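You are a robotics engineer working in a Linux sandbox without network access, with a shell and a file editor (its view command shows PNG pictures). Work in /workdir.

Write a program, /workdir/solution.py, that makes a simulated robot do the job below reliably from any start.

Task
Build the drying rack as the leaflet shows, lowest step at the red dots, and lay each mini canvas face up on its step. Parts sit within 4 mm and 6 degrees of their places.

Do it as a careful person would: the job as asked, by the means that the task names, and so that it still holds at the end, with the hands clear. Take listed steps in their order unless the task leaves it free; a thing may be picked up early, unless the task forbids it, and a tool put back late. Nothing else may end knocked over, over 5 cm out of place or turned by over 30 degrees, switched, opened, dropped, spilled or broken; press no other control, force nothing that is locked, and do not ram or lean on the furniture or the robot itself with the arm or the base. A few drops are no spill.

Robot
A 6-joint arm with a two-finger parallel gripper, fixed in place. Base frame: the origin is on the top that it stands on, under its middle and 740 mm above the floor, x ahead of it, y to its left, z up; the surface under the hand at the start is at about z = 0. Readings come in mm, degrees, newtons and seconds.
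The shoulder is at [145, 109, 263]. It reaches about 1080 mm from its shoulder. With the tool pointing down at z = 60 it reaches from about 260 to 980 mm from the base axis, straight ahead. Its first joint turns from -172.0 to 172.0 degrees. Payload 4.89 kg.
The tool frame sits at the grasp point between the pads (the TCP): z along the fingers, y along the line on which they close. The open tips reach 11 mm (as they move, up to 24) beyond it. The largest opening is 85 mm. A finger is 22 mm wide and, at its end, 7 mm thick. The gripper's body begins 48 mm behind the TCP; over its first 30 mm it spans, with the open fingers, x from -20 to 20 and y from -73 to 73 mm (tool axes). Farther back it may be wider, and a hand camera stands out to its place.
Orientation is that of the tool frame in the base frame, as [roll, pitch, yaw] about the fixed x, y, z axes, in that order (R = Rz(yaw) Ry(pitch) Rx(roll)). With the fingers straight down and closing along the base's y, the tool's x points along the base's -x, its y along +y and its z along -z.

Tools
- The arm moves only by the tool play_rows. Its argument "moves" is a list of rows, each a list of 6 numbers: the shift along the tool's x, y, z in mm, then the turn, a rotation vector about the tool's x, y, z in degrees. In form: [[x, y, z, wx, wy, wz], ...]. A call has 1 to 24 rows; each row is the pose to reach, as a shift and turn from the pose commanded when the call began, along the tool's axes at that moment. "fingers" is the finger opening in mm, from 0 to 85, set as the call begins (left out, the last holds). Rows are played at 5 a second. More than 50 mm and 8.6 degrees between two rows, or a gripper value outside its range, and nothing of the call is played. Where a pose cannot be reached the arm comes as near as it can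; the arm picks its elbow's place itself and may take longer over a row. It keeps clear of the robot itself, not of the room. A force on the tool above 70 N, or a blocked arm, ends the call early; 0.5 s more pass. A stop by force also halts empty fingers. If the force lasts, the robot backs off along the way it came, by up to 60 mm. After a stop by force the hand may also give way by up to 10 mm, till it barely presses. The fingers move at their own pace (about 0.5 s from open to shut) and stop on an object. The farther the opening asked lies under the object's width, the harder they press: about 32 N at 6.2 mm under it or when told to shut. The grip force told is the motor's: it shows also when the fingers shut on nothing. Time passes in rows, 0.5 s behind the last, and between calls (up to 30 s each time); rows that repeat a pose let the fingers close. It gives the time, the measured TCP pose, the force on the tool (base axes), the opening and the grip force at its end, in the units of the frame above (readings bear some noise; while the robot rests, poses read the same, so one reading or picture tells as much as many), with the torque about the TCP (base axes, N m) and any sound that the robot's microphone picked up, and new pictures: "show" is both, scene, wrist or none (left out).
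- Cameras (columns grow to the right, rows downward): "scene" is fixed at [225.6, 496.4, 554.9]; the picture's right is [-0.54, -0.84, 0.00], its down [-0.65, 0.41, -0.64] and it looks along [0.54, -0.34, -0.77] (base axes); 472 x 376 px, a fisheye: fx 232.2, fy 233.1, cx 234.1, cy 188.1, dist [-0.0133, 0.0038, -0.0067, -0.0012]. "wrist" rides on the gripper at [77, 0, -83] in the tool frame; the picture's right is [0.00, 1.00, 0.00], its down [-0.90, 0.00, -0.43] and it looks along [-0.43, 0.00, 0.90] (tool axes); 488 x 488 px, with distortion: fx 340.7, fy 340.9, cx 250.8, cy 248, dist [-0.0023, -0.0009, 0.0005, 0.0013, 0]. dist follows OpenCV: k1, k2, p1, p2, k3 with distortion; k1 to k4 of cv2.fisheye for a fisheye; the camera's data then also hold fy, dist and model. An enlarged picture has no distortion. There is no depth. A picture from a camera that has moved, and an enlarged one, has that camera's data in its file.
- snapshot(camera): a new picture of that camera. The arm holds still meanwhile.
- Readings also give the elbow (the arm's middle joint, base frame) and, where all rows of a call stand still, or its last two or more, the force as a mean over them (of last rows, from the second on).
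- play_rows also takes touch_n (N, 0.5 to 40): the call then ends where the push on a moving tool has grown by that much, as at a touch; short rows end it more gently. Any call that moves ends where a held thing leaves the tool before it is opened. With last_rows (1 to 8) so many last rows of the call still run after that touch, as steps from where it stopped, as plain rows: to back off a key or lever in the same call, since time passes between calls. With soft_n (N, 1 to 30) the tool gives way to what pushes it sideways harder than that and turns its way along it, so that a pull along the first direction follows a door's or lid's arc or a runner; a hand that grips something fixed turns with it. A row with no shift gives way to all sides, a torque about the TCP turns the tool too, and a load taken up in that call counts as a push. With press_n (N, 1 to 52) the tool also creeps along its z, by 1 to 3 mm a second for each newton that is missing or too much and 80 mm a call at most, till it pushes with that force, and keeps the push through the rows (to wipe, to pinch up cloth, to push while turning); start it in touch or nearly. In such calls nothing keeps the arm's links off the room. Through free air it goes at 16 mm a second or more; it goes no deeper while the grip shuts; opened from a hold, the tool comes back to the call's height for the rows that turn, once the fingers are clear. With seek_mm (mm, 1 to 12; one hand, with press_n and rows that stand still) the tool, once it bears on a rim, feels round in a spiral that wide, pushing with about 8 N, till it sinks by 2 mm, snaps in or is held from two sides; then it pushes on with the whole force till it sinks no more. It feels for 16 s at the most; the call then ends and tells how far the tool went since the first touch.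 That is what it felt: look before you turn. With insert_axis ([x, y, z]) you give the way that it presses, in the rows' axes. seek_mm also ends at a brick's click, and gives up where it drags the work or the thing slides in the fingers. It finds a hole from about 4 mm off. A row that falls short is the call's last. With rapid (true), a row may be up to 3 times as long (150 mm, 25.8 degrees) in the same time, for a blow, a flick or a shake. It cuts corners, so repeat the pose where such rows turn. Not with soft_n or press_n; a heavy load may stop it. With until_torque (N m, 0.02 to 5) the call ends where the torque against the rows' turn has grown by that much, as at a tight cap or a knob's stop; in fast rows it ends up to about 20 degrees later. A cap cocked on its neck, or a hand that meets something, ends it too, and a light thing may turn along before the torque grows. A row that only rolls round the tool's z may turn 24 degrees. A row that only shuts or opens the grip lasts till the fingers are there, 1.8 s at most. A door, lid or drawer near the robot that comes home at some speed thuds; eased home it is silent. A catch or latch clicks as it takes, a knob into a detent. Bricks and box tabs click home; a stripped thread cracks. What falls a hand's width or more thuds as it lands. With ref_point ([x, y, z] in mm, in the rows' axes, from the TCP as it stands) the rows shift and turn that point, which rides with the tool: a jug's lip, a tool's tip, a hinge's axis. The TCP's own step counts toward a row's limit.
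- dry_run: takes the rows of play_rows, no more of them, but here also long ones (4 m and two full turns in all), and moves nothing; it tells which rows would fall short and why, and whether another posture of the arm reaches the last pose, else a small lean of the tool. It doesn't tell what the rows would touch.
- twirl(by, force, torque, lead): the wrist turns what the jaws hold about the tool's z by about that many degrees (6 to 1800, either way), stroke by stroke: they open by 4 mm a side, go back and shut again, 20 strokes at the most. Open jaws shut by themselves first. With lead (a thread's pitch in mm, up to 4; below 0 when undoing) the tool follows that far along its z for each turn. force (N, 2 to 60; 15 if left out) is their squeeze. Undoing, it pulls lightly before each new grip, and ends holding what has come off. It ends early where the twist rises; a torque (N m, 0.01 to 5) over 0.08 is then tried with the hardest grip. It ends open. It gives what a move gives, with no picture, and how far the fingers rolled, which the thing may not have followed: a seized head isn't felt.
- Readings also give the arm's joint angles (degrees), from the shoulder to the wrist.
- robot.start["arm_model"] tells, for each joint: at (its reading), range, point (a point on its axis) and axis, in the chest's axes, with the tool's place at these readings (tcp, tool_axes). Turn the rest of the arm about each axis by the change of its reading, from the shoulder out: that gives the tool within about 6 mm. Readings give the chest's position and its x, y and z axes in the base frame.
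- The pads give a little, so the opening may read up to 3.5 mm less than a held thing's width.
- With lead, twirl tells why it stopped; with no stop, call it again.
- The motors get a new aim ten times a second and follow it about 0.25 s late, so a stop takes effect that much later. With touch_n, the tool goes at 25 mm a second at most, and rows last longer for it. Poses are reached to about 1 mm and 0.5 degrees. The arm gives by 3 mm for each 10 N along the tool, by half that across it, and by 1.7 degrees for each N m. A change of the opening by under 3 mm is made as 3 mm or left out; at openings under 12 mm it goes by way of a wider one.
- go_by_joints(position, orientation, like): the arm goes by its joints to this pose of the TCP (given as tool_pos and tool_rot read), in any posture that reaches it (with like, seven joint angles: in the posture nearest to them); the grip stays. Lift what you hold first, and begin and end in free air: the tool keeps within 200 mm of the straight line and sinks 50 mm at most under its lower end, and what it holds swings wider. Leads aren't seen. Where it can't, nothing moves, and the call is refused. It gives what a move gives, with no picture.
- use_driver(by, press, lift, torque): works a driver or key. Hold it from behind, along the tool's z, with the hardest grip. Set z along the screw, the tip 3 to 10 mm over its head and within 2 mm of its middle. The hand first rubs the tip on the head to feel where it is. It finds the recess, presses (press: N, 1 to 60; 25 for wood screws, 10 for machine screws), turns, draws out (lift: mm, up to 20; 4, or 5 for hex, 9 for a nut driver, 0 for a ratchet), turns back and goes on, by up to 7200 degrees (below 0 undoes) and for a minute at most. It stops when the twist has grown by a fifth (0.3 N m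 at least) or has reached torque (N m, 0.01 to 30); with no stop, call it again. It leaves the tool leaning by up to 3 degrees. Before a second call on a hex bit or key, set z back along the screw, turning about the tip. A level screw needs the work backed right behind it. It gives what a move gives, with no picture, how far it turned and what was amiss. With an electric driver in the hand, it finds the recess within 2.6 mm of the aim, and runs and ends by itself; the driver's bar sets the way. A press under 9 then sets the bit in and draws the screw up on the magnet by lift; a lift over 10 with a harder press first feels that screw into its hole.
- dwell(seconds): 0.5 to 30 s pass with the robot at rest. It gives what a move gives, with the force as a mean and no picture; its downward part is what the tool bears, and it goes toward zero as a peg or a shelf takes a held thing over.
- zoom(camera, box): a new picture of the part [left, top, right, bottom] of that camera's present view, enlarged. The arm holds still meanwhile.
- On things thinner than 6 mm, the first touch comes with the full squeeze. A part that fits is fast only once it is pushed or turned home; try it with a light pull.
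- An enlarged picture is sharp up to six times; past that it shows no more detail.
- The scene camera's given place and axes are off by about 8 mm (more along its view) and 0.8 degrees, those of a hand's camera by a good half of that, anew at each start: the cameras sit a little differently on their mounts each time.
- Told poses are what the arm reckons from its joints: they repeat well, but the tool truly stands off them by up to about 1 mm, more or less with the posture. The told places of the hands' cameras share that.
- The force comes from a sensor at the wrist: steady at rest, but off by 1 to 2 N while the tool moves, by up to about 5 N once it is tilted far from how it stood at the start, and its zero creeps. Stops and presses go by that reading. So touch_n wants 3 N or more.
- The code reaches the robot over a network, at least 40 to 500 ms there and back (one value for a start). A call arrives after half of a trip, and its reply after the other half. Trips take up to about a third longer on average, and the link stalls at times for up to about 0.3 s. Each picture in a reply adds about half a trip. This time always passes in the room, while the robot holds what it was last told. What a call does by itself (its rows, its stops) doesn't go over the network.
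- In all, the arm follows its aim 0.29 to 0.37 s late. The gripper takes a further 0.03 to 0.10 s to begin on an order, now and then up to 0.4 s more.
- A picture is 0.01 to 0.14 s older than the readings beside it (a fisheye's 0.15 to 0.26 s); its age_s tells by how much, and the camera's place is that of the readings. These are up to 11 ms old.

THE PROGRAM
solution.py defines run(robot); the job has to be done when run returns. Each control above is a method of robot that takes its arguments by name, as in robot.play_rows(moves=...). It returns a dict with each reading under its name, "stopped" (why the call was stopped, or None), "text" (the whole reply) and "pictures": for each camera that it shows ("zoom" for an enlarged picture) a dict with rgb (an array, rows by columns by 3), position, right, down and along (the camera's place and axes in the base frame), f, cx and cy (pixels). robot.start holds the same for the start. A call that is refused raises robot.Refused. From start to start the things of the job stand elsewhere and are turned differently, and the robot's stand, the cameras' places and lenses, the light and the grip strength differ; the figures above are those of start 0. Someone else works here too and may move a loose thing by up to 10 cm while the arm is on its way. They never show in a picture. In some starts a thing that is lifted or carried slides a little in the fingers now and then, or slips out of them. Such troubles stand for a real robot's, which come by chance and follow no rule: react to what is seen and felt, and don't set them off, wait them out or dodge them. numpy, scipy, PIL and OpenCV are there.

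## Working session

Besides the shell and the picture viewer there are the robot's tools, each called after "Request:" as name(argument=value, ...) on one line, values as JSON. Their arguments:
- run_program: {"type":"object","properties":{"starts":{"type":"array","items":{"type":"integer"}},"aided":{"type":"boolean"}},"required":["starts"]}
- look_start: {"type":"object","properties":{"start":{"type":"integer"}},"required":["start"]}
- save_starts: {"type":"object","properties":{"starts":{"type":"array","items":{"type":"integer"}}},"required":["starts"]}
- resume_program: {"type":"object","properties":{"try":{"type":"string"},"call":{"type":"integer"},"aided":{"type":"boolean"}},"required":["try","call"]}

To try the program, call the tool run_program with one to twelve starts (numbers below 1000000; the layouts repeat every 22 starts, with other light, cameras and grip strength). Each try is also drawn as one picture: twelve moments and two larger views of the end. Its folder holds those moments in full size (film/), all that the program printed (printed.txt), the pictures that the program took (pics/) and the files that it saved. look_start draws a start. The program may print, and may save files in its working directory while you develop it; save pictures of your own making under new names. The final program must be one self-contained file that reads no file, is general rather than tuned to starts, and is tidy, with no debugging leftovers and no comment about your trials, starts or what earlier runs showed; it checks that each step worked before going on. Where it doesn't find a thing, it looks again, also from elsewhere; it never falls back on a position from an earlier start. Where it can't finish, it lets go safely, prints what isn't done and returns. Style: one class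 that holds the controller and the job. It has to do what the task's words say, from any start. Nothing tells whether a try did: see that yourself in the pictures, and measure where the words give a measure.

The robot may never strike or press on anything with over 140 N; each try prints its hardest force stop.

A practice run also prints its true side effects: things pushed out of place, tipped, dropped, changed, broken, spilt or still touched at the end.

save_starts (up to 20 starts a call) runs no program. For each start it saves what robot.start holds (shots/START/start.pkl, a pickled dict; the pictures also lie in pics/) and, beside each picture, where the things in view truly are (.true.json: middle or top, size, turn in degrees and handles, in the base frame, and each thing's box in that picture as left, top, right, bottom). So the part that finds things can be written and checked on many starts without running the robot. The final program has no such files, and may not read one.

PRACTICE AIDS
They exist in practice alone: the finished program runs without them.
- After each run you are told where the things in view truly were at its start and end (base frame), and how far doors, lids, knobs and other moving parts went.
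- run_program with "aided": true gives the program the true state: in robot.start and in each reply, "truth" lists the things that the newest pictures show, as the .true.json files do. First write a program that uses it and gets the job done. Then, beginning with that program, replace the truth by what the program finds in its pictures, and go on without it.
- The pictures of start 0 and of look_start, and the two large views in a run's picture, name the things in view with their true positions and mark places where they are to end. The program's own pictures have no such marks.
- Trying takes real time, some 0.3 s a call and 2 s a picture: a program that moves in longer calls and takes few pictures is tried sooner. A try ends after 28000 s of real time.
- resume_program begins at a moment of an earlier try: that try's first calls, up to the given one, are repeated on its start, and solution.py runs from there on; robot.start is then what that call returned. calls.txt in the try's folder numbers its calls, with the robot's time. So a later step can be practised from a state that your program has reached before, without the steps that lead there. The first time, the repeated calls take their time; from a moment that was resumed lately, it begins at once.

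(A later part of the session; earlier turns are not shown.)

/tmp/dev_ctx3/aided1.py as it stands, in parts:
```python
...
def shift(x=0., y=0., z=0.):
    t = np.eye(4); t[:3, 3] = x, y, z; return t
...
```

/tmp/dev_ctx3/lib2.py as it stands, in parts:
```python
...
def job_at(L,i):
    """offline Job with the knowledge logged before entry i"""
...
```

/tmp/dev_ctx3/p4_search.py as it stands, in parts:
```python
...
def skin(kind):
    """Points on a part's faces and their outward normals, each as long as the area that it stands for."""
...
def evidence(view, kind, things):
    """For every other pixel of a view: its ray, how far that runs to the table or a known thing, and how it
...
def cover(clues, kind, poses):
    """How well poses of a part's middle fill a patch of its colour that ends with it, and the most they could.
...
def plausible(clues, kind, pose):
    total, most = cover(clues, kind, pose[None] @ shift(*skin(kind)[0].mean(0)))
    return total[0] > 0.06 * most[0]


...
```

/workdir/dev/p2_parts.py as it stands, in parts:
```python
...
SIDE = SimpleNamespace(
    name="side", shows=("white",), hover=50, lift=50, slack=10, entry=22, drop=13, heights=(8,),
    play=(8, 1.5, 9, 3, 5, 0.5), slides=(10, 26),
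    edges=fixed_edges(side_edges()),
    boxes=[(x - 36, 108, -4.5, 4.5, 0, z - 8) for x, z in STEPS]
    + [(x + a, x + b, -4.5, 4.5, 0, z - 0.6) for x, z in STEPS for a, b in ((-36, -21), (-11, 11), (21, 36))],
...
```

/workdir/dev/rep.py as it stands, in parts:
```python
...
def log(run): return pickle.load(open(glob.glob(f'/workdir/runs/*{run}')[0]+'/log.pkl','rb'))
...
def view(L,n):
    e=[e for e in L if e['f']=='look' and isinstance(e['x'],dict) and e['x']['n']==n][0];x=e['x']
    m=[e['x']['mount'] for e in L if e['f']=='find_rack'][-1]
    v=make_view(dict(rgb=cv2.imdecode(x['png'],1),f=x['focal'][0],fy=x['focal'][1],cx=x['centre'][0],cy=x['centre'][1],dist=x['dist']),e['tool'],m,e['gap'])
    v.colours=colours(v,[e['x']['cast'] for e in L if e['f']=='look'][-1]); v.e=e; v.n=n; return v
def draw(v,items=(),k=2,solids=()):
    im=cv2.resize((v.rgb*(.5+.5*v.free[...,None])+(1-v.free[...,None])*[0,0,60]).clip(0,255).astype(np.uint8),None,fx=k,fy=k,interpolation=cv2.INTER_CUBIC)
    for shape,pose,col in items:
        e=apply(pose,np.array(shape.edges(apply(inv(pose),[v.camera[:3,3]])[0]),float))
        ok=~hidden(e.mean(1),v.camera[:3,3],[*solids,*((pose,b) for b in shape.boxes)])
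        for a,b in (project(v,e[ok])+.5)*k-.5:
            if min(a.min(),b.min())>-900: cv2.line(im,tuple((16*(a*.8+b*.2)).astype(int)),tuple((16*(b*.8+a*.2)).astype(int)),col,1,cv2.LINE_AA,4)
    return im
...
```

```bash
cd /workdir; cat runs/036_start54/printed.txt; python3 dev/rep.py 036_start54 205 445 | grep -v "hunt\|search" | cut -c1-230
```

```text
Taking up the side again: the side slipped out
Taking up the rail again: the rail does not go down in its place
Taking up the magenta canvas again: there is no clear way
The rack is built and the canvases lie on it.
207  fit side [30] q0.50 moved [-0.4  0.4 -0.1 -0.   0.  -0.1] [-0.3 1.1 0.8 p0.1 y0.2]
208  fit side [30] q0.50 moved [ 1.3  0.4 -0.3  0.  -0.8 -0.1] [1.3 1.2 0.6 p-0.7 y0.2]
211  play {} left [-157.8  206.8   44.3] gap 1.6 [0.4, 0.1, 0.3] stopped in row 5: the held thing left th Trouble('the side slipped out')
212 TRAVEL t198 call 119 cpu0 Trouble('the side slipped out')
213 DO t198 call 119 cpu2 Trouble('the side slipped out')
241  fit side [33, 34, 35, 36] q0.62 moved [ 2.8  0.9 -0.  -0.   0.   0.9] [-0.0 1.2 -0.0 p0.0 y-0.1]
260  fit side [37, 38, 39, 40] q0.63 moved [ 2.7  0.9 -0.   0.   0.   0.9] [-0.0 1.2 -0.0 p0.0 y-0.1]
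279  fit side [41, 42, 43, 44] q0.60 moved [ 0.4 -0.8 -0.   0.   0.   0.9] [-0.0 1.3 -0.0 p0.0 y-0.1]
280 RECOVER cpu56  [(array([182.6, 298.1,  72. ]), 'tilt 0 yaw 52')] truth [([184.0, 298.0, 72.0], -38.0, 0), ([209.0, 257.0, 72.0], -38.0, 0)]
290  fit tray [45, 46] q0.68 moved [-1.2  0.3  0.   0.  -0.   0.1] [-0.1 0.3 0.3 p0.0 y0.1]
291  fit tray [45, 46] q0.68 moved [-1.2  0.3  0.   0.  -0.   0.1] [-0.1 0.3 0.3 p0.0 y0.1]
292  fit tray [45, 46] q0.68 moved [-5.  0.  0.  0. -0.  0.] [-0.1 0.3 0.3 p0.0 y0.1]
294 PLAN side True grip [-10.   0. -82.   0.   0.   0.] to [375.   63.6  13.3   0.    0.   45. ] cpu1
295  play {'fingers': 22} left [-0.1  0.   0. ] gap 21.4 [-0.5, -0.3, 0.0]  
301  fit side [47] q0.63 moved [ 0.1  0.   0.  -0.  -0.  -0. ] [-0.7 1.1 -0.0 p-0.0 y0.1]
302  fit side [47] q0.63 moved [-4.  0.  0. -0. -0. -0.] [-0.6 1.1 -0.0 p-0.0 y0.1]
304  play {'touch_n': 5} left [ 0.2  0.5 -0.1] gap 21.4 [-0.1, 0.1, 2.3]  
305  play {'fingers': 2} left [-0.1 -0.3  0.1] gap 9.0 [-0.7, -1.1, 4.0]  
309  fit side [48] q0.46 moved [ 0.4  0.4 -0.1 -0.  -0.1 -0. ] [0.4 0.5 -0.5 p-0.3 y0.2]
310  fit side [48] q0.46 moved [ 1.7  0.4 -0.3 -0.  -0.9 -0.1] [1.7 0.5 -0.7 p-1.1 y0.1]
316  fit side [49] q0.53 moved [-0.3  0.3  0.2  0.   0.1 -0. ] [1.3 1.8 0.2 p-0.0 y0.3]
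317  fit side [49] q0.56 moved [-1.1  0.3  0.   0.   0.8 -0. ] [0.5 1.8 0.1 p0.6 y0.3]
320  play {'touch_n': 5} left [0.  0.2 5.1] gap 9.0 [-0.6, -0.6, 1.1] stopped in row 17: the force on the tool 
321 SEAT t373 call 191 cpu0  True [0.4 0.1 0. ]
322  play {'fingers': 22} left [0. 0. 0.] gap 22.2 [-0.1, -0.3, 0.3]  
334  fit side [50, 51] q0.63 moved [-0.3 -0.1 -0.6 -0.1 -0.  -0. ] [0.2 0.3 -0.3 p-0.0 y-0.0]
335  fit side [50, 51] q0.65 moved [-0.5 -0.3 -1.4 -0.   0.1 -0. ] [-0.0 0.2 -1.1 p0.1 y-0.0]
336  fit side [50, 51] q0.38 moved [ 0.1 -0.  -0.  -0.   0.   0.1] [-8.8 0.3 -0.3 p-0.0 y0.1]
338 DO t383 call 199 cpu62 
381  fit side [58, 59, 60, 61] q0.37 moved [ 4.1  0.7  0.8 -0.   1.   0. ] [-5.4 65.3 25.4 p-0.0 y4.3]
382  fit side [58, 59, 60, 61] q0.37 moved [-3.8  0.7  0.8 -0.   1.   0. ] [-5.4 65.3 25.4 p-0.0 y4.3]
391 RECOVER cpu38  [(array([270.2, 210.1,  39.4]), 'tilt 74 yaw 49')] truth [([375.0, 63.0, 77.0], -45.0, 0), ([271.0, 210.0, 40.0], -45.0, 74)]
393 PLAN side True grip [ -72.    15.2 -119.5   39.   -39.    83.7] to [250.5 188.   13.4   0.    0.   45. ] cpu0
394  play {'fingers': 85} left [ 0.  -0.1  0. ] gap 85.0 [-0.1, -1.1, 0.2]  
400  fit side [62] q0.65 moved [ 0.2 -0.   0.1  0.  -0.1 -0. ] [-5.3 61.8 6.6 p1.3 y4.1]
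401  fit side [62] q0.42 moved [-0.2 -0.   0.  -0.  -0.   0.2] [-0.5 62.1 6.4 p1.1 y4.2]
403  play {'touch_n': 5} left [-0.1  0.1  0.1] gap 85.0 [0.1, -0.3, 1.4]  
404  play {'fingers': 65} left [-0.1  0.3  0.3] gap 72.2 [-0.2, -0.2, 1.6]  
408  fit side [63] q0.32 moved [ 0.4  0.8 -0.3  0.1 -0.1 -0.1] [-1.2 69.0 37.8 p1.3 y1.1]
409  fit side [63] q0.63 moved [ -0.3 -33.9   4.8 -16.3   0.3   0.1] [-2.3 54.5 5.8 p1.3 y1.5]
415  fit side [64] q0.29 moved [ 0.5  0.9  0.5  0.1 -0.1 -0.1] [0.3 22.4 -5.8 p0.2 y-0.2]
416  fit side [64] q0.35 moved [-0.4  1.5  1.   3.7  0.1 -0. ] [-0.7 23.0 -5.3 p0.4 y-0.1]
417  fit side [64] q0.39 moved [  0.5  -1.2 -11.1  -0.5  -0.    0. ] [0.5 -97.0 98.2 p0.3 y-0.0]
418  fit side [64] q0.27 moved [-0.1 -9.6 -3.7 -5.1 -0.   0.1] [-0.2 -83.1 66.2 p0.4 y0.0]
419  fit side [64] q0.55 moved [ 0.2 37.2 -0.9 18.   0.   0.1] [-0.1 -23.3 2.4 p0.3 y-0.0]
420  fit side [64] q0.55 moved [ 0.1 -4.7 -3.3 -1.9  0.   0.1] [-0.2 -23.4 2.3 p0.3 y0.0]
421  fit side [64] q0.36 moved [ -0.4 -22.4   6.6 -10.2  -0.1  -0.1] [-0.7 38.7 -4.0 p0.2 y-0.2]
422  fit side [64] q0.41 moved [ 0.2 22.4  5.   7.4  0.  -0. ] [0.2 112.5 33.4 p0.3 y-0.1]
423  fit side [64] q0.41 moved [  0.3 -15.7   7.3 -12.   -0.1   0. ] [0.3 113.0 34.1 p0.2 y-0.1]
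424  fit side [64] q0.46 moved [ 0.3 -3.7  8.3 -7.8 -0.   0. ] [0.5 135.1 78.9 p0.2 y-0.1]
428  play {'touch_n': 5} left [-0.3  0.2 28.4] gap 72.2 [-0.2, -0.2, 1.1] stopped in row 3: the force on the tool  
431  fit side [65] q0.62 moved [ 0.1 -0.  -0.1  0.1  0.   0.1] [-0.4 0.7 0.2 p0.3 y0.0]
432  fit side [65] q0.62 moved [ 0.1 -0.  -0.2  0.2  0.   0.1] [-0.4 0.7 0.2 p0.3 y0.0]
435  play {'touch_n': 5} left [-0.2 -0.4  4.8] gap 72.2 [0.1, -0.4, 0.1] stopped in row 17: the force on the tool 
436 SEAT t514 call 255 cpu0  True [-1.5  0.   0.1]
437  play {'fingers': 85} left [ 0.  -0.1  0. ] gap 85.0 [0.5, -1.0, 0.2]  
```

View /workdir/runs/036_start54/film.png

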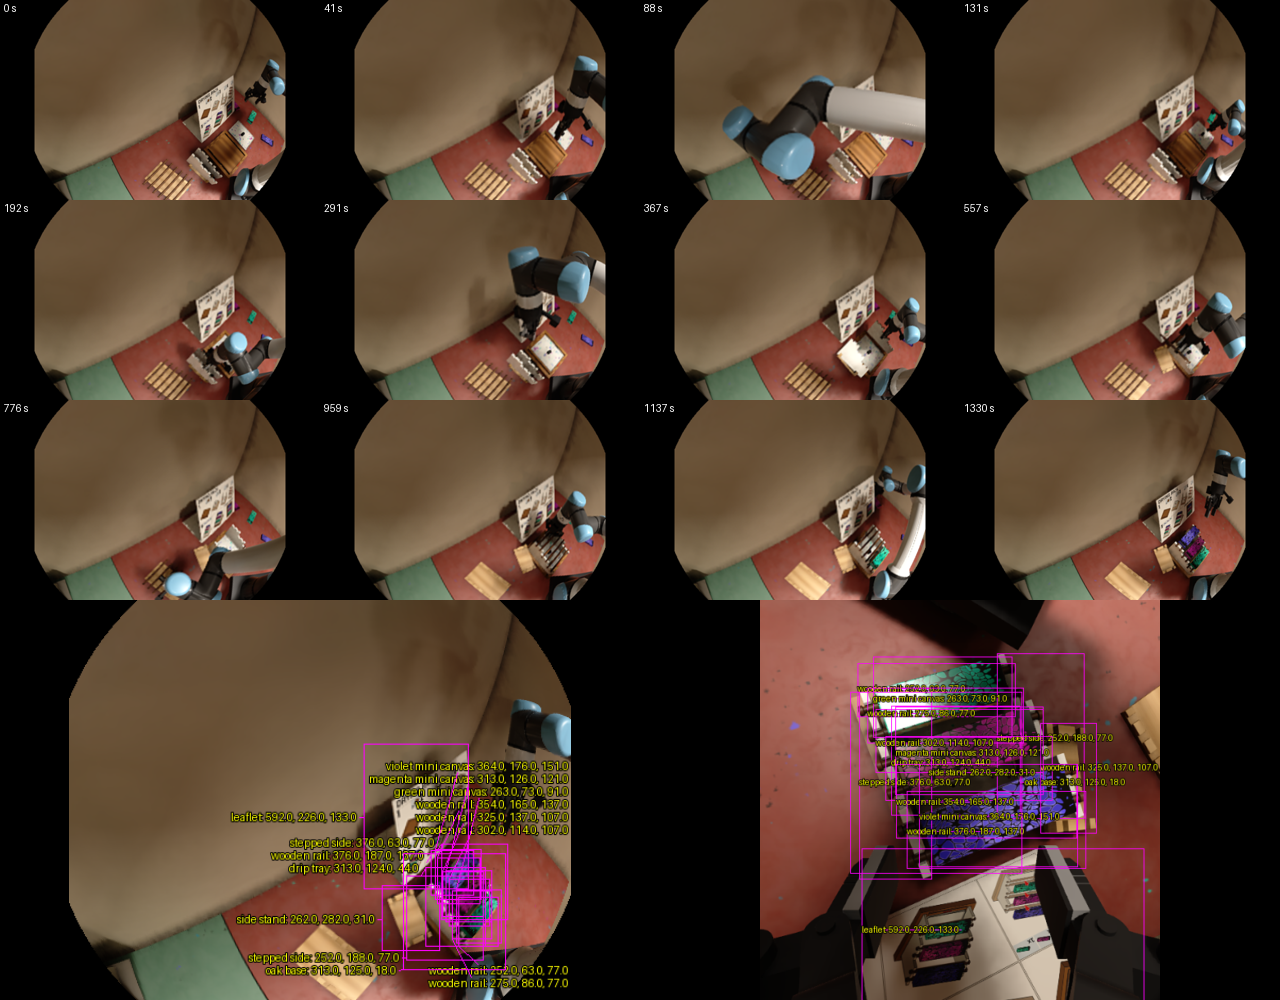

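```bash
cd /workdir; python3 dev/rep.py 036_start54 213 281 | cut -c1-230; cat > /tmp/a.py <<'E'
exec(open('/workdir/dev/lib2.py').read())
L=log('036_start54')
print(L[213]['x']['hints'])
ims=[cv2.resize(draw(view(L,n),[],1),(400,400)) for n in (31,32,33,34,35,36,37,38)]
cv2.imwrite('/tmp/a.png',np.vstack([np.hstack(ims[:4]),np.hstack(ims[4:])])[...,::-1])
E
python3 /tmp/a.py
```

```text
213 DO t198 call 119 cpu2 Trouble('the side slipped out')
222  hunt [31, 32] [array([214.3, 272.6,  60.6]), array([221.1, 277.6, 105.5]), array([217.8, 282. ,  70.9])]
239  hunt [33, 34, 35, 36] []
240  search bright 33 [0.97, 0.38, 0.32]
241  fit side [33, 34, 35, 36] q0.62 moved [ 2.8  0.9 -0.  -0.   0.   0.9] [-0.0 1.2 -0.0 p0.0 y-0.1]
258  hunt [37, 38, 39, 40] []
259  search bright 37 [0.98, 0.36, 0.35]
260  fit side [37, 38, 39, 40] q0.63 moved [ 2.7  0.9 -0.   0.   0.   0.9] [-0.0 1.2 -0.0 p0.0 y-0.1]
277  hunt [41, 42, 43, 44] []
278  search bright 41 [0.9, 0.38, 0.27]
279  fit side [41, 42, 43, 44] q0.60 moved [ 0.4 -0.8 -0.   0.   0.   0.9] [-0.0 1.3 -0.0 p0.0 y-0.1]
280 RECOVER cpu56  [(array([182.6, 298.1,  72. ]), 'tilt 0 yaw 52')] truth [([184.0, 298.0, 72.0], -38.0, 0), ([209.0, 257.0, 72.0], -38.0, 0)]
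{'side': array([218.4, 269.2, 107.6])}
```

View /tmp/a.png

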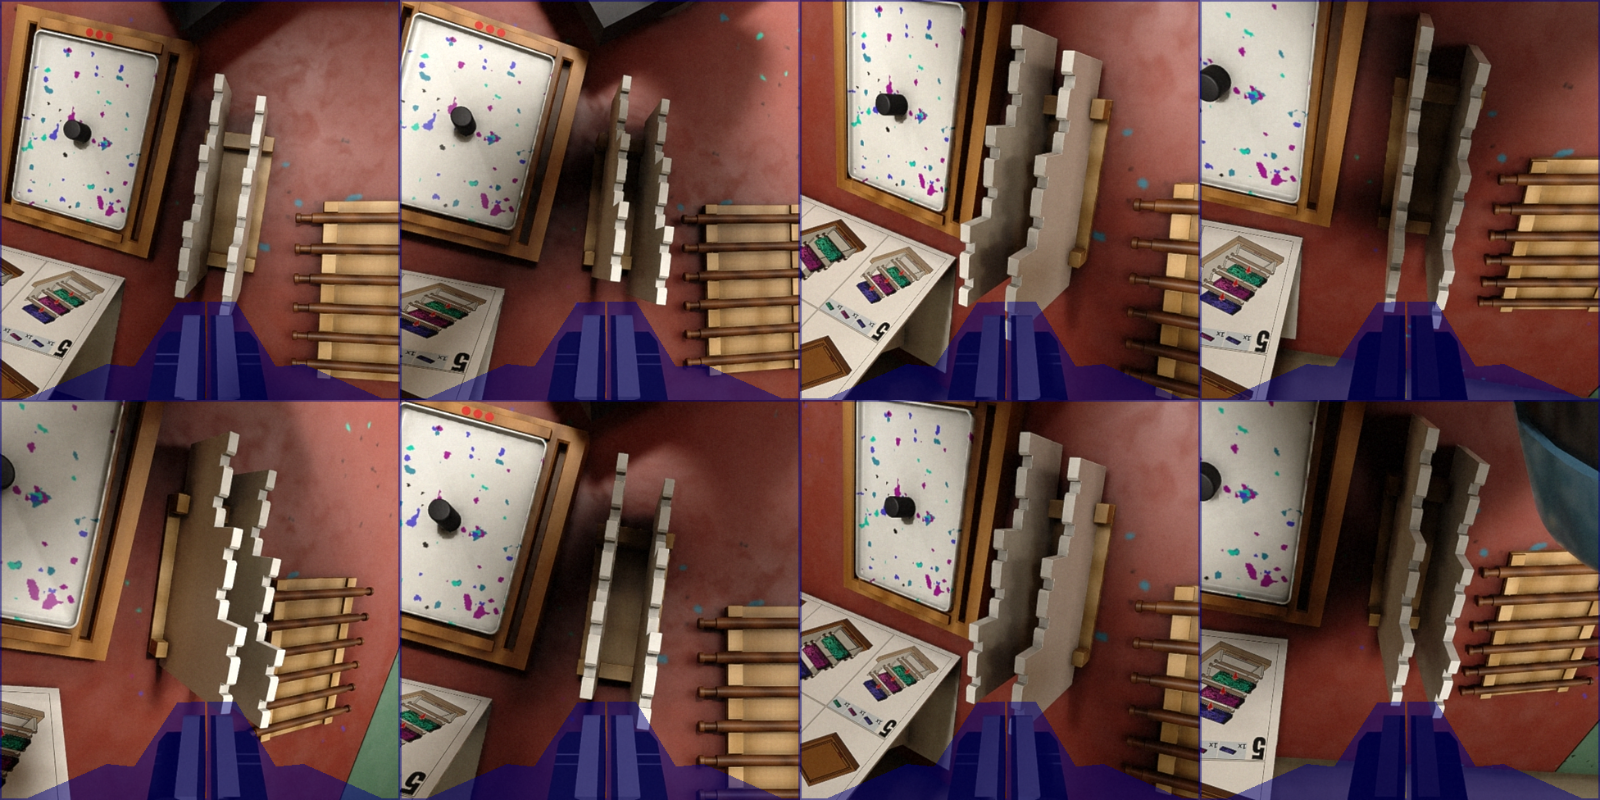

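```bash
cd /workdir; cat > /tmp/a.py <<'E'
exec(open('/workdir/dev/lib2.py').read())
L=log('036_start54'); j=job_at(L,214)
vs=[view(L,n) for n in (33,34,35,36)]
cl=[evidence(v,SIDE,j.things) for v in vs]
print(L[241]['pose'][:3,3],plausible(cl,SIDE,L[241]['pose']),cover(cl,SIDE,L[241]['pose'][None]@shift(*skin(SIDE)[0].mean(0))))
E
python3 /tmp/a.py; python3 dev/rep.py 036_start54 505 600 | grep -v "hunt\|search" | cut -c1-200; python3 dev/rep.py b 036_start54
```

```text
[208.  257.7   8. ] False (array([-0.]), array([0.2]))
506  fit rail [73] q0.49 moved [ 0.5 -0.   0.  -0.  -0.   0. ] [-0.0 -0.6 -0.0 p0.0 y0.3]
507  fit rail [73] q0.45 moved [-3.7  0.   0.   0.  -0.   0. ] [1.3 -0.6 0.0 p0.0 y0.3]
509  play {'touch_n': 5} left [0.1 0.3 0.4] gap 25.0 [-0.1, -0.6, 0.2]  
510  play {'fingers': 4.699999999999999} left [0.1 0.3 0.5] gap 11.7 [-0.4, -1.1, 1.2]  
514  fit rail [74] q0.62 moved [0.2 0.4 0.2 0.  0.1 0.1] [0.1 0.2 0.6 p-0.0 y0.3]
515  fit rail [74] q0.62 moved [0.3 0.4 0.5 0.  0.4 0. ] [0.2 0.2 1.0 p0.3 y0.2]
521  fit rail [75] q0.23 moved [-0.1 -0.2 -0.2 -0.  -0.   0.1] [-19.9 1.5 0.3 p-0.6 y-6.5]
522  fit rail [75] q0.28 moved [-13.9   0.1  -4.1  -0.    9.3   0.3] [-33.4 4.5 -3.4 p8.2 y-3.5]
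523  fit rail [75] q0.33 moved [-3.6  0.7 15.8 -0.1  2.6 -0.1] [-45.0 1.3 12.2 p-68.3 y-62.3]
524  fit rail [75] q0.31 moved [-14.6  -0.2  23.8   0.    5.7   0. ] [-52.9 2.0 10.2 p-51.0 y-30.3]
525  fit rail [75] q0.32 moved [-9.9  0.2  7.1  0.   0.4  0. ] [-34.1 1.1 7.4 p-37.8 y-21.2]
526  fit rail [75] q0.29 moved [13.5 -0.3 -4.  -0.   0.9 -0.2] [-6.3 -1.9 5.4 p-18.6 y-13.0]
527  fit rail [75] q0.37 moved [17.  -0.1  4.2  0.   5.9 -0.2] [-3.3 1.4 -5.0 p24.1 y1.7]
528  fit rail [75] q0.34 moved [12.   0.1  3.6 -0.  -5.7  0.1] [-11.3 4.5 -11.2 p31.9 y5.3]
529  fit rail [75] q0.30 moved [ 4.8 -0.2  6.6  0.  -0.5 -0.1] [-18.3 4.5 -9.7 p54.5 y20.7]
530  fit rail [75] q0.32 moved [-1.8 -0.6 -7.8  0.  -0.2 -0. ] [-38.5 6.4 -9.8 p69.0 y52.0]
532 DO t620 call 306 cpu6 Trouble('the rail does not go down in its place')
540  fit rail [76] q0.16 moved [-0.2 -0.4 -0.  -0.  -0.  -0.3] [-20.5 -1.4 0.3 p-0.3 y-0.1]
541  fit rail [76] q0.28 moved [-13.9  -0.1  -4.7  -0.    8.8  -0. ] [-34.2 -1.2 -4.4 p8.5 y0.2]
542  fit rail [76] q0.23 moved [-2.6  0.1 11.6 -0.   2.6 -0. ] [-41.1 -1.0 12.8 p-77.7 y0.5]
543  fit rail [76] q0.28 moved [-3.3 -0.5  5.1  0.1  8.1  0.1] [-31.4 -1.6 11.2 p-52.2 y0.6]
544  fit rail [76] q0.28 moved [ 4.5 -0.3 -4.8  0.1 -0.4  0.1] [-15.8 -1.3 7.7 p-40.8 y0.4]
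545  fit rail [76] q0.29 moved [14.1  0.4 -3.7 -0.  -0.6 -0.2] [-6.1 -0.6 6.0 p-20.9 y0.0]
546  fit rail [76] q0.37 moved [22.7 -0.2  8.  -0.  -0.2  0.2] [2.6 -1.2 -3.8 p19.4 y0.4]
547  fit rail [76] q0.35 moved [13.3  0.2  5.   0.  -6.9 -0.1] [-10.5 -0.9 -11.8 p32.7 y0.0]
548  fit rail [76] q0.31 moved [ 2.1  0.2  7.9  0.  -0.3 -0. ] [-19.6 -0.9 -7.4 p59.4 y-0.0]
549  fit rail [76] q0.29 moved [ 2.2 -0.3  5.7  0.  -5.9 -0.1] [-25.6 -1.4 -11.8 p73.8 y-0.4]
551  play {'touch_n': 5} left [ 0.9 -0.4  1.8] gap 11.7 [0.0, 0.2, 1.8] stopped in row 19: the force on the tool 
552  play {'fingers': 25} left [ 0.   0.  -0.1] gap 25.4 [0.0, 0.1, 1.2]  
581  fit rail [79, 80, 81, 82] q0.51 moved [ 6.9  1.   3.4 -0.   0.   0.1] [0.8 0.4 -0.2 p0.0 y0.4]
582  fit rail [79, 80, 81, 82] q0.51 moved [-1.   1.   3.4 -0.   0.   0.1] [0.9 0.4 -0.3 p0.0 y0.4]
592  fit rail [79, 80, 81, 82] q0.51 moved [-0.2 -3.5 -0.   0.  -0.   0.4] [-0.8 -0.4 -0.0 p-0.0 y0.4]
593  fit rail [79, 80, 81, 82] q0.36 moved [ 2.8  0.2 -0.   0.   0.   0.4] [6.2 2.2 -8.0 p0.0 y0.4]
594  fit rail [79, 80, 81, 82] q0.37 moved [-2.5 -1.   0.  -0.  -0.  -1.8] [-2.4 4.8 -8.0 p-0.0 y-1.8]
595  fit rail [79, 80, 81, 82] q0.39 moved [ 2.7 -3.8  0.  -0.  -0.   0.6] [-2.9 -0.1 -8.0 p-0.0 y0.6]
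596  fit rail [79, 80, 81, 82] q0.50 moved [-1.6  4.5 -0.  -0.   0.   0.4] [0.9 0.1 -0.0 p0.0 y0.4]
597 RECOVER cpu14  [(array([127.8, 512.6,  14. ]), 'tilt 0 yaw -30'), (array([ 92.2, 450. ,  14. ]), 'tilt 0 yaw -30'), (array([110. , 481.3,  14. ]), 'tilt 0 yaw -30'), (array([145.7, 543.9,  14. ]),
036_start54 t1330 END 12 seen worst 1.7 rail side. <<213 the side slipped out')>> | side rec.. z0.0 | side rec. (hand q0.32/0.63 [-2.0 54.8 5.9 p1.3 y1.2]).. z0.1 | rail. (hand q0.30/0.32 [-19.7 1.5 0.6 p-0.5 y-6.7]) <<532 the rail does not go down in its place')>> | rail (hand q0.31/0.29 [-20.3 -1.1 0.4 p-0.3 y0.2]). rec.. z0.1 | mage. <<928 ere is no clear way')>> | mage. z0.6 <<943 ere is no clear way')>> | mage.. z-1.5 <<999 >>
```

```bash
cd /workdir; python3 dev/rep.py 036_start54 880 1075 | grep -v "hunt\|search" | cut -c1-260
```

```text
880  fit green canvas [113] q0.68 moved [-0.8  0.3  0.6  0.1  0.2 -0.2] [1.6 -0.6 1.1 p-0.1 y-0.1]
886  fit green canvas [114] q0.71 moved [ 0.7  0.3  0.2  0.   0.3 -0. ] [1.6 0.3 1.3 p0.0 y0.2]
887  fit green canvas [114] q0.73 moved [-0.5  0.4  0.1  0.   0.  -0.1] [0.4 0.3 1.2 p-0.3 y0.1]
890  play {'touch_n': 5} left [-0.5 -0.1  5.3] gap 50.7 [0.2, -0.1, 0.8] stopped in row 9: the force on the tool  
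891 SEAT t1053 call 502 cpu0  True [-0.4 -0.1  0.4]
892  play {'fingers': 61} left [0. 0. 0.] gap 60.8 [0.0, 0.2, 0.2]  
904  fit green canvas [115, 116] q0.59 moved [-0.8  0.3  0.   0.   0.  -0.2] [1.2 -0.3 0.8 p-0.0 y-0.1]
905  fit green canvas [115, 116] q0.60 moved [-2.   0.3 -0.   0.  -0.  -0.2] [0.1 -0.2 0.8 p-0.0 y-0.2]
906  fit green canvas [115, 116] q0.59 moved [-0.1  0.1 -0.  -0.  -0.  -0. ] [-5.9 -0.1 0.7 p-0.0 y-0.2]
908 DO t1067 call 511 cpu17 
909 PLAN magenta canvas True grip [ 30.    0.  -13.9   0.    0.    0. ] to [312.8 125.8 121.7   0.1  -0.  135. ] cpu0
910  play {'fingers': 61} left [-0.1  0.1  0. ] gap 60.8 [-0.6, -1.4, 0.1]  
916  fit magenta canvas [117] q0.54 moved [ 1.4 -0.   0.   0.  -0.   0. ] [0.6 -1.3 -0.5 p-0.0 y-0.4]
917  fit magenta canvas [117] q0.54 moved [-3.9  0.   0.   0.  -0.  -0. ] [0.7 -1.3 -0.5 p-0.0 y-0.4]
919  play {'touch_n': 5} left [ 0.4 -0.  -0.1] gap 60.8 [-0.2, -0.4, 0.0]  
920  play {'fingers': 43.8} left [-0.1  0.1 -0.2] gap 50.7 [0.2, -0.7, -0.1]  
924  fit magenta canvas [118] q0.62 moved [ 0.  -0.   0.5  0.  -0.1 -0.2] [0.8 -1.4 0.3 p0.1 y-0.5]
925  fit magenta canvas [118] q0.63 moved [ 0.1 -0.   0.8  0.  -0.3 -0.2] [0.8 -1.4 0.6 p-0.1 y-0.5]
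927 TRAVEL t1118 call 526 cpu19 NoWay('there is no clear way')
928 DO t1118 call 526 cpu26 NoWay('there is no clear way')
930  fit magenta canvas [119] q0.61 moved [ 0.   0.   0.2  0.  -0.  -0.2] [0.8 -1.4 0.5 p0.1 y-0.5]
931  fit magenta canvas [119] q0.60 moved [-0.2  0.1  0.5  0.   0.2 -0.3] [0.6 -1.3 0.8 p0.3 y-0.6]
934  play {'touch_n': 5} left [-0.   0.3  5.6] gap 50.7 [0.1, -0.9, 0.5] stopped in row 11: the force on the tool 
935 SEAT t1142 call 529 cpu0  True [0.  0.2 0.6]
936  play {'fingers': 61} left [ 0.   0.1 -0.1] gap 60.8 [0.0, -0.9, 0.3]  
939 PLAN magenta canvas True grip [  30.     0.   -13.9   -0.    -0.  -180. ] to [312.8 125.8 121.7   0.1  -0.  135. ] cpu0
940  play {'fingers': 61} left [-0.2  0.2 -0.6] gap 60.8 [0.2, -0.7, -0.1]  
941 TRAVEL t1148 call 532 cpu13 NoWay('there is no clear way')
942 PICK t1148 call 532 cpu13 NoWay('there is no clear way')
943 DO t1148 call 532 cpu13 NoWay('there is no clear way')
944 PLAN magenta canvas True grip [-62.9   0.  -15.8   0.   12.    0. ] to [312.8 125.8 121.7   0.1  -0.  135. ] cpu1
945  play {'fingers': 61} left [-0.2  0.2 -0.6] gap 60.8 [-0.1, -0.7, -0.5]  
951  fit magenta canvas [120] q0.58 moved [-0.6  0.1 -0.   0.  -0.  -0.4] [0.4 -0.5 0.1 p0.1 y-0.7]
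952  fit magenta canvas [120] q0.58 moved [-4.  0.  0. -0.  0. -0.] [0.4 -0.5 0.1 p0.1 y-0.7]
954  play {'touch_n': 5} left [-0.3 -0.2 -0. ] gap 60.8 [1.5, -1.0, 1.0]  
955  play {'fingers': 43.8} left [-0.4 -0.1  0.1] gap 51.1 [0.8, -0.7, 1.6]  
959  fit magenta canvas [121] q0.71 moved [-0.6 -0.   0.7  0.   0.1  0.1] [0.1 -0.3 1.3 p0.0 y0.1]
960  fit magenta canvas [121] q0.74 moved [-1.3 -0.   1.   0.  -0.5  0.1] [-0.6 -0.3 1.6 p-0.6 y0.1]
966  fit magenta canvas [122] q0.64 moved [ 0.8 -0.2 -0.9  0.  -0.2  0. ] [1.3 -0.1 -0.5 p-0.1 y-0.4]
967  fit magenta canvas [122] q0.75 moved [ 1.7 -0.4 -1.9  0.   0.1  0.1] [2.1 -0.2 -1.5 p0.1 y-0.3]
970  play {'touch_n': 5} left [0.5 1.  3.4] gap 51.1 [0.2, -0.9, 0.5] stopped in row 11: the force on the tool 
971 SEAT t1217 call 550 cpu0  True [ 0.5  1.  -1.5]
972  play {'fingers': 61} left [ 0.   0.  -0.1] gap 60.8 [0.1, -0.8, -0.1]  
984  fit magenta canvas [123, 124] q0.61 moved [-1.1 -2.2 -0.  -0.   0.   0.3] [1.0 0.2 0.7 p-0.0 y0.3]
985  fit magenta canvas [123, 124] q0.60 moved [-1.1 -2.2 -0.  -0.  -0.   0.3] [0.9 0.2 0.7 p-0.0 y0.4]
986  fit magenta canvas [123, 124] q0.56 moved [ 0.  -0.1 -0.  -0.  -0.   0.4] [-5.0 0.1 0.7 p-0.0 y0.6]
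995  fit magenta canvas [123, 124, 125, 126] q0.62 moved [-1.1 -2.5 -0.   0.   0.   0.4] [0.9 -0.1 0.7 p-0.0 y0.4]
996  fit magenta canvas [123, 124, 125, 126] q0.62 moved [-1.2 -2.5 -0.   0.   0.   0.4] [0.9 -0.1 0.7 p-0.0 y0.5]
997  fit magenta canvas [123, 124, 125, 126] q0.56 moved [ 0. -0.  0.  0.  0.  0.] [-5.0 -0.2 0.7 p-0.0 y0.5]
999 DO t1237 call 564 cpu17 
1000 PLAN magenta canvas True grip [   0.     0.   -13.9   -0.    -0.  -180. ] to [312.8 125.8 121.7   0.1  -0.  135. ] cpu1
1001  play {'fingers': 61} left [ 0.  -0.1  0. ] gap 60.8 [-0.1, -0.8, 0.0]  
1007  fit magenta canvas [127] q0.65 moved [-0.5  0.6  0.  -0.  -0.  -0.1] [0.4 0.4 0.7 p-0.0 y0.4]
1008  fit magenta canvas [127] q0.60 moved [ 0.7 -0.  -0.  -0.   0.   0. ] [6.1 0.5 0.7 p-0.0 y0.4]
1010  play {'touch_n': 5} left [ 0.3 -0.5 -0.2] gap 60.8 [0.7, -0.8, 0.1]  
1011  play {'fingers': 43.8} left [ 0.3 -0.4 -0.1] gap 51.1 [0.6, -0.8, 0.3]  
1015  fit magenta canvas [128] q0.71 moved [ 0.5 -0.2  0.3 -0.   0.2  0.1] [0.4 -0.4 1.1 p0.1 y0.2]
1016  fit magenta canvas [128] q0.72 moved [ 0.5 -0.2  0.2  0.   0.4  0.1] [0.4 -0.4 1.0 p0.3 y0.2]
1022  fit magenta canvas [129] q0.72 moved [ 0.  -0.2 -0.   0.   0.1  0.1] [-0.1 0.0 0.3 p0.2 y-0.3]
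1023  fit magenta canvas [129] q0.72 moved [ 0.  -0.2 -0.1  0.   0.1  0.1] [-0.1 0.0 0.2 p0.3 y-0.3]
1026  play {'touch_n': 5} left [ 0.1 -0.1  5.2] gap 51.1 [1.0, -0.5, 0.5] stopped in row 10: the force on the tool 
1027 SEAT t1265 call 579 cpu0  True [ 0.1 -0.1  0.2]
1028  play {'fingers': 61} left [0. 0. 0.] gap 60.8 [1.1, -0.5, 0.2]  
1040  fit magenta canvas [130, 131] q0.59 moved [-0.  -0.1 -0.   0.   0.  -0.2] [-0.1 0.2 0.7 p-0.0 y-0.1]
1041  fit magenta canvas [130, 131] q0.59 moved [-0.  -0.1 -0.   0.   0.  -0.2] [-0.1 0.2 0.7 p-0.0 y-0.2]
1042  fit magenta canvas [130, 131] q0.53 moved [-0.4  0.  -0.  -0.   0.   0. ] [6.6 0.2 0.7 p-0.0 y-0.1]
1044 DO t1276 call 587 cpu3 
1045 PLAN violet canvas True grip [   0.     0.   -13.9   -0.    -0.  -180. ] to [363.7 176.7 151.7   0.1  -0.  135. ] cpu1
1046  play {'fingers': 61} left [-0.1  0.1  0.1] gap 60.8 [0.0, -1.1, 0.8]  
1052  fit violet canvas [132] q0.62 moved [-1.6 -1.1  0.  -0.   0.   0.1] [-2.3 -1.1 -0.5 p0.0 y-0.3]
1053  fit violet canvas [132] q0.52 moved [-0.3  0.   0.   0.  -0.   0.1] [4.4 -1.1 -0.5 p0.0 y-0.2]
1055  play {'touch_n': 5} left [ 0.3 -0.1  0.3] gap 60.8 [0.8, -0.2, 1.0]  
1056  play {'fingers': 43.8} left [ 0.3 -0.1  0.5] gap 50.7 [0.4, -1.1, 0.7]  
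1060  fit violet canvas [133] q0.73 moved [ 1.3 -0.5  0.7 -0.   0.   0.1] [-1.5 -0.7 1.1 p0.1 y-0.3]
1061  fit violet canvas [133] q0.74 moved [ 1.3 -0.5  0.9 -0.  -0.1  0.1] [-1.5 -0.7 1.3 p0.0 y-0.3]
1067  fit violet canvas [134] q0.68 moved [-0.1 -0.4  0.2 -0.  -0.  -0.1] [0.1 0.1 0.6 p0.1 y0.1]
1068  fit violet canvas [134] q0.70 moved [-0.  -0.4 -0.4 -0.  -0.7 -0.1] [0.1 0.1 0.0 p-0.6 y0.1]
1071  play {'touch_n': 5} left [0.1 0.1 5.4] gap 50.7 [1.0, -0.5, 0.7] stopped in row 10: the force on the tool 
1072 SEAT t1313 call 605 cpu0  True [0.1 0.1 0.4]
1073  play {'fingers': 61} left [0. 0. 0.] gap 60.8 [1.1, -0.6, 0.0]  
```

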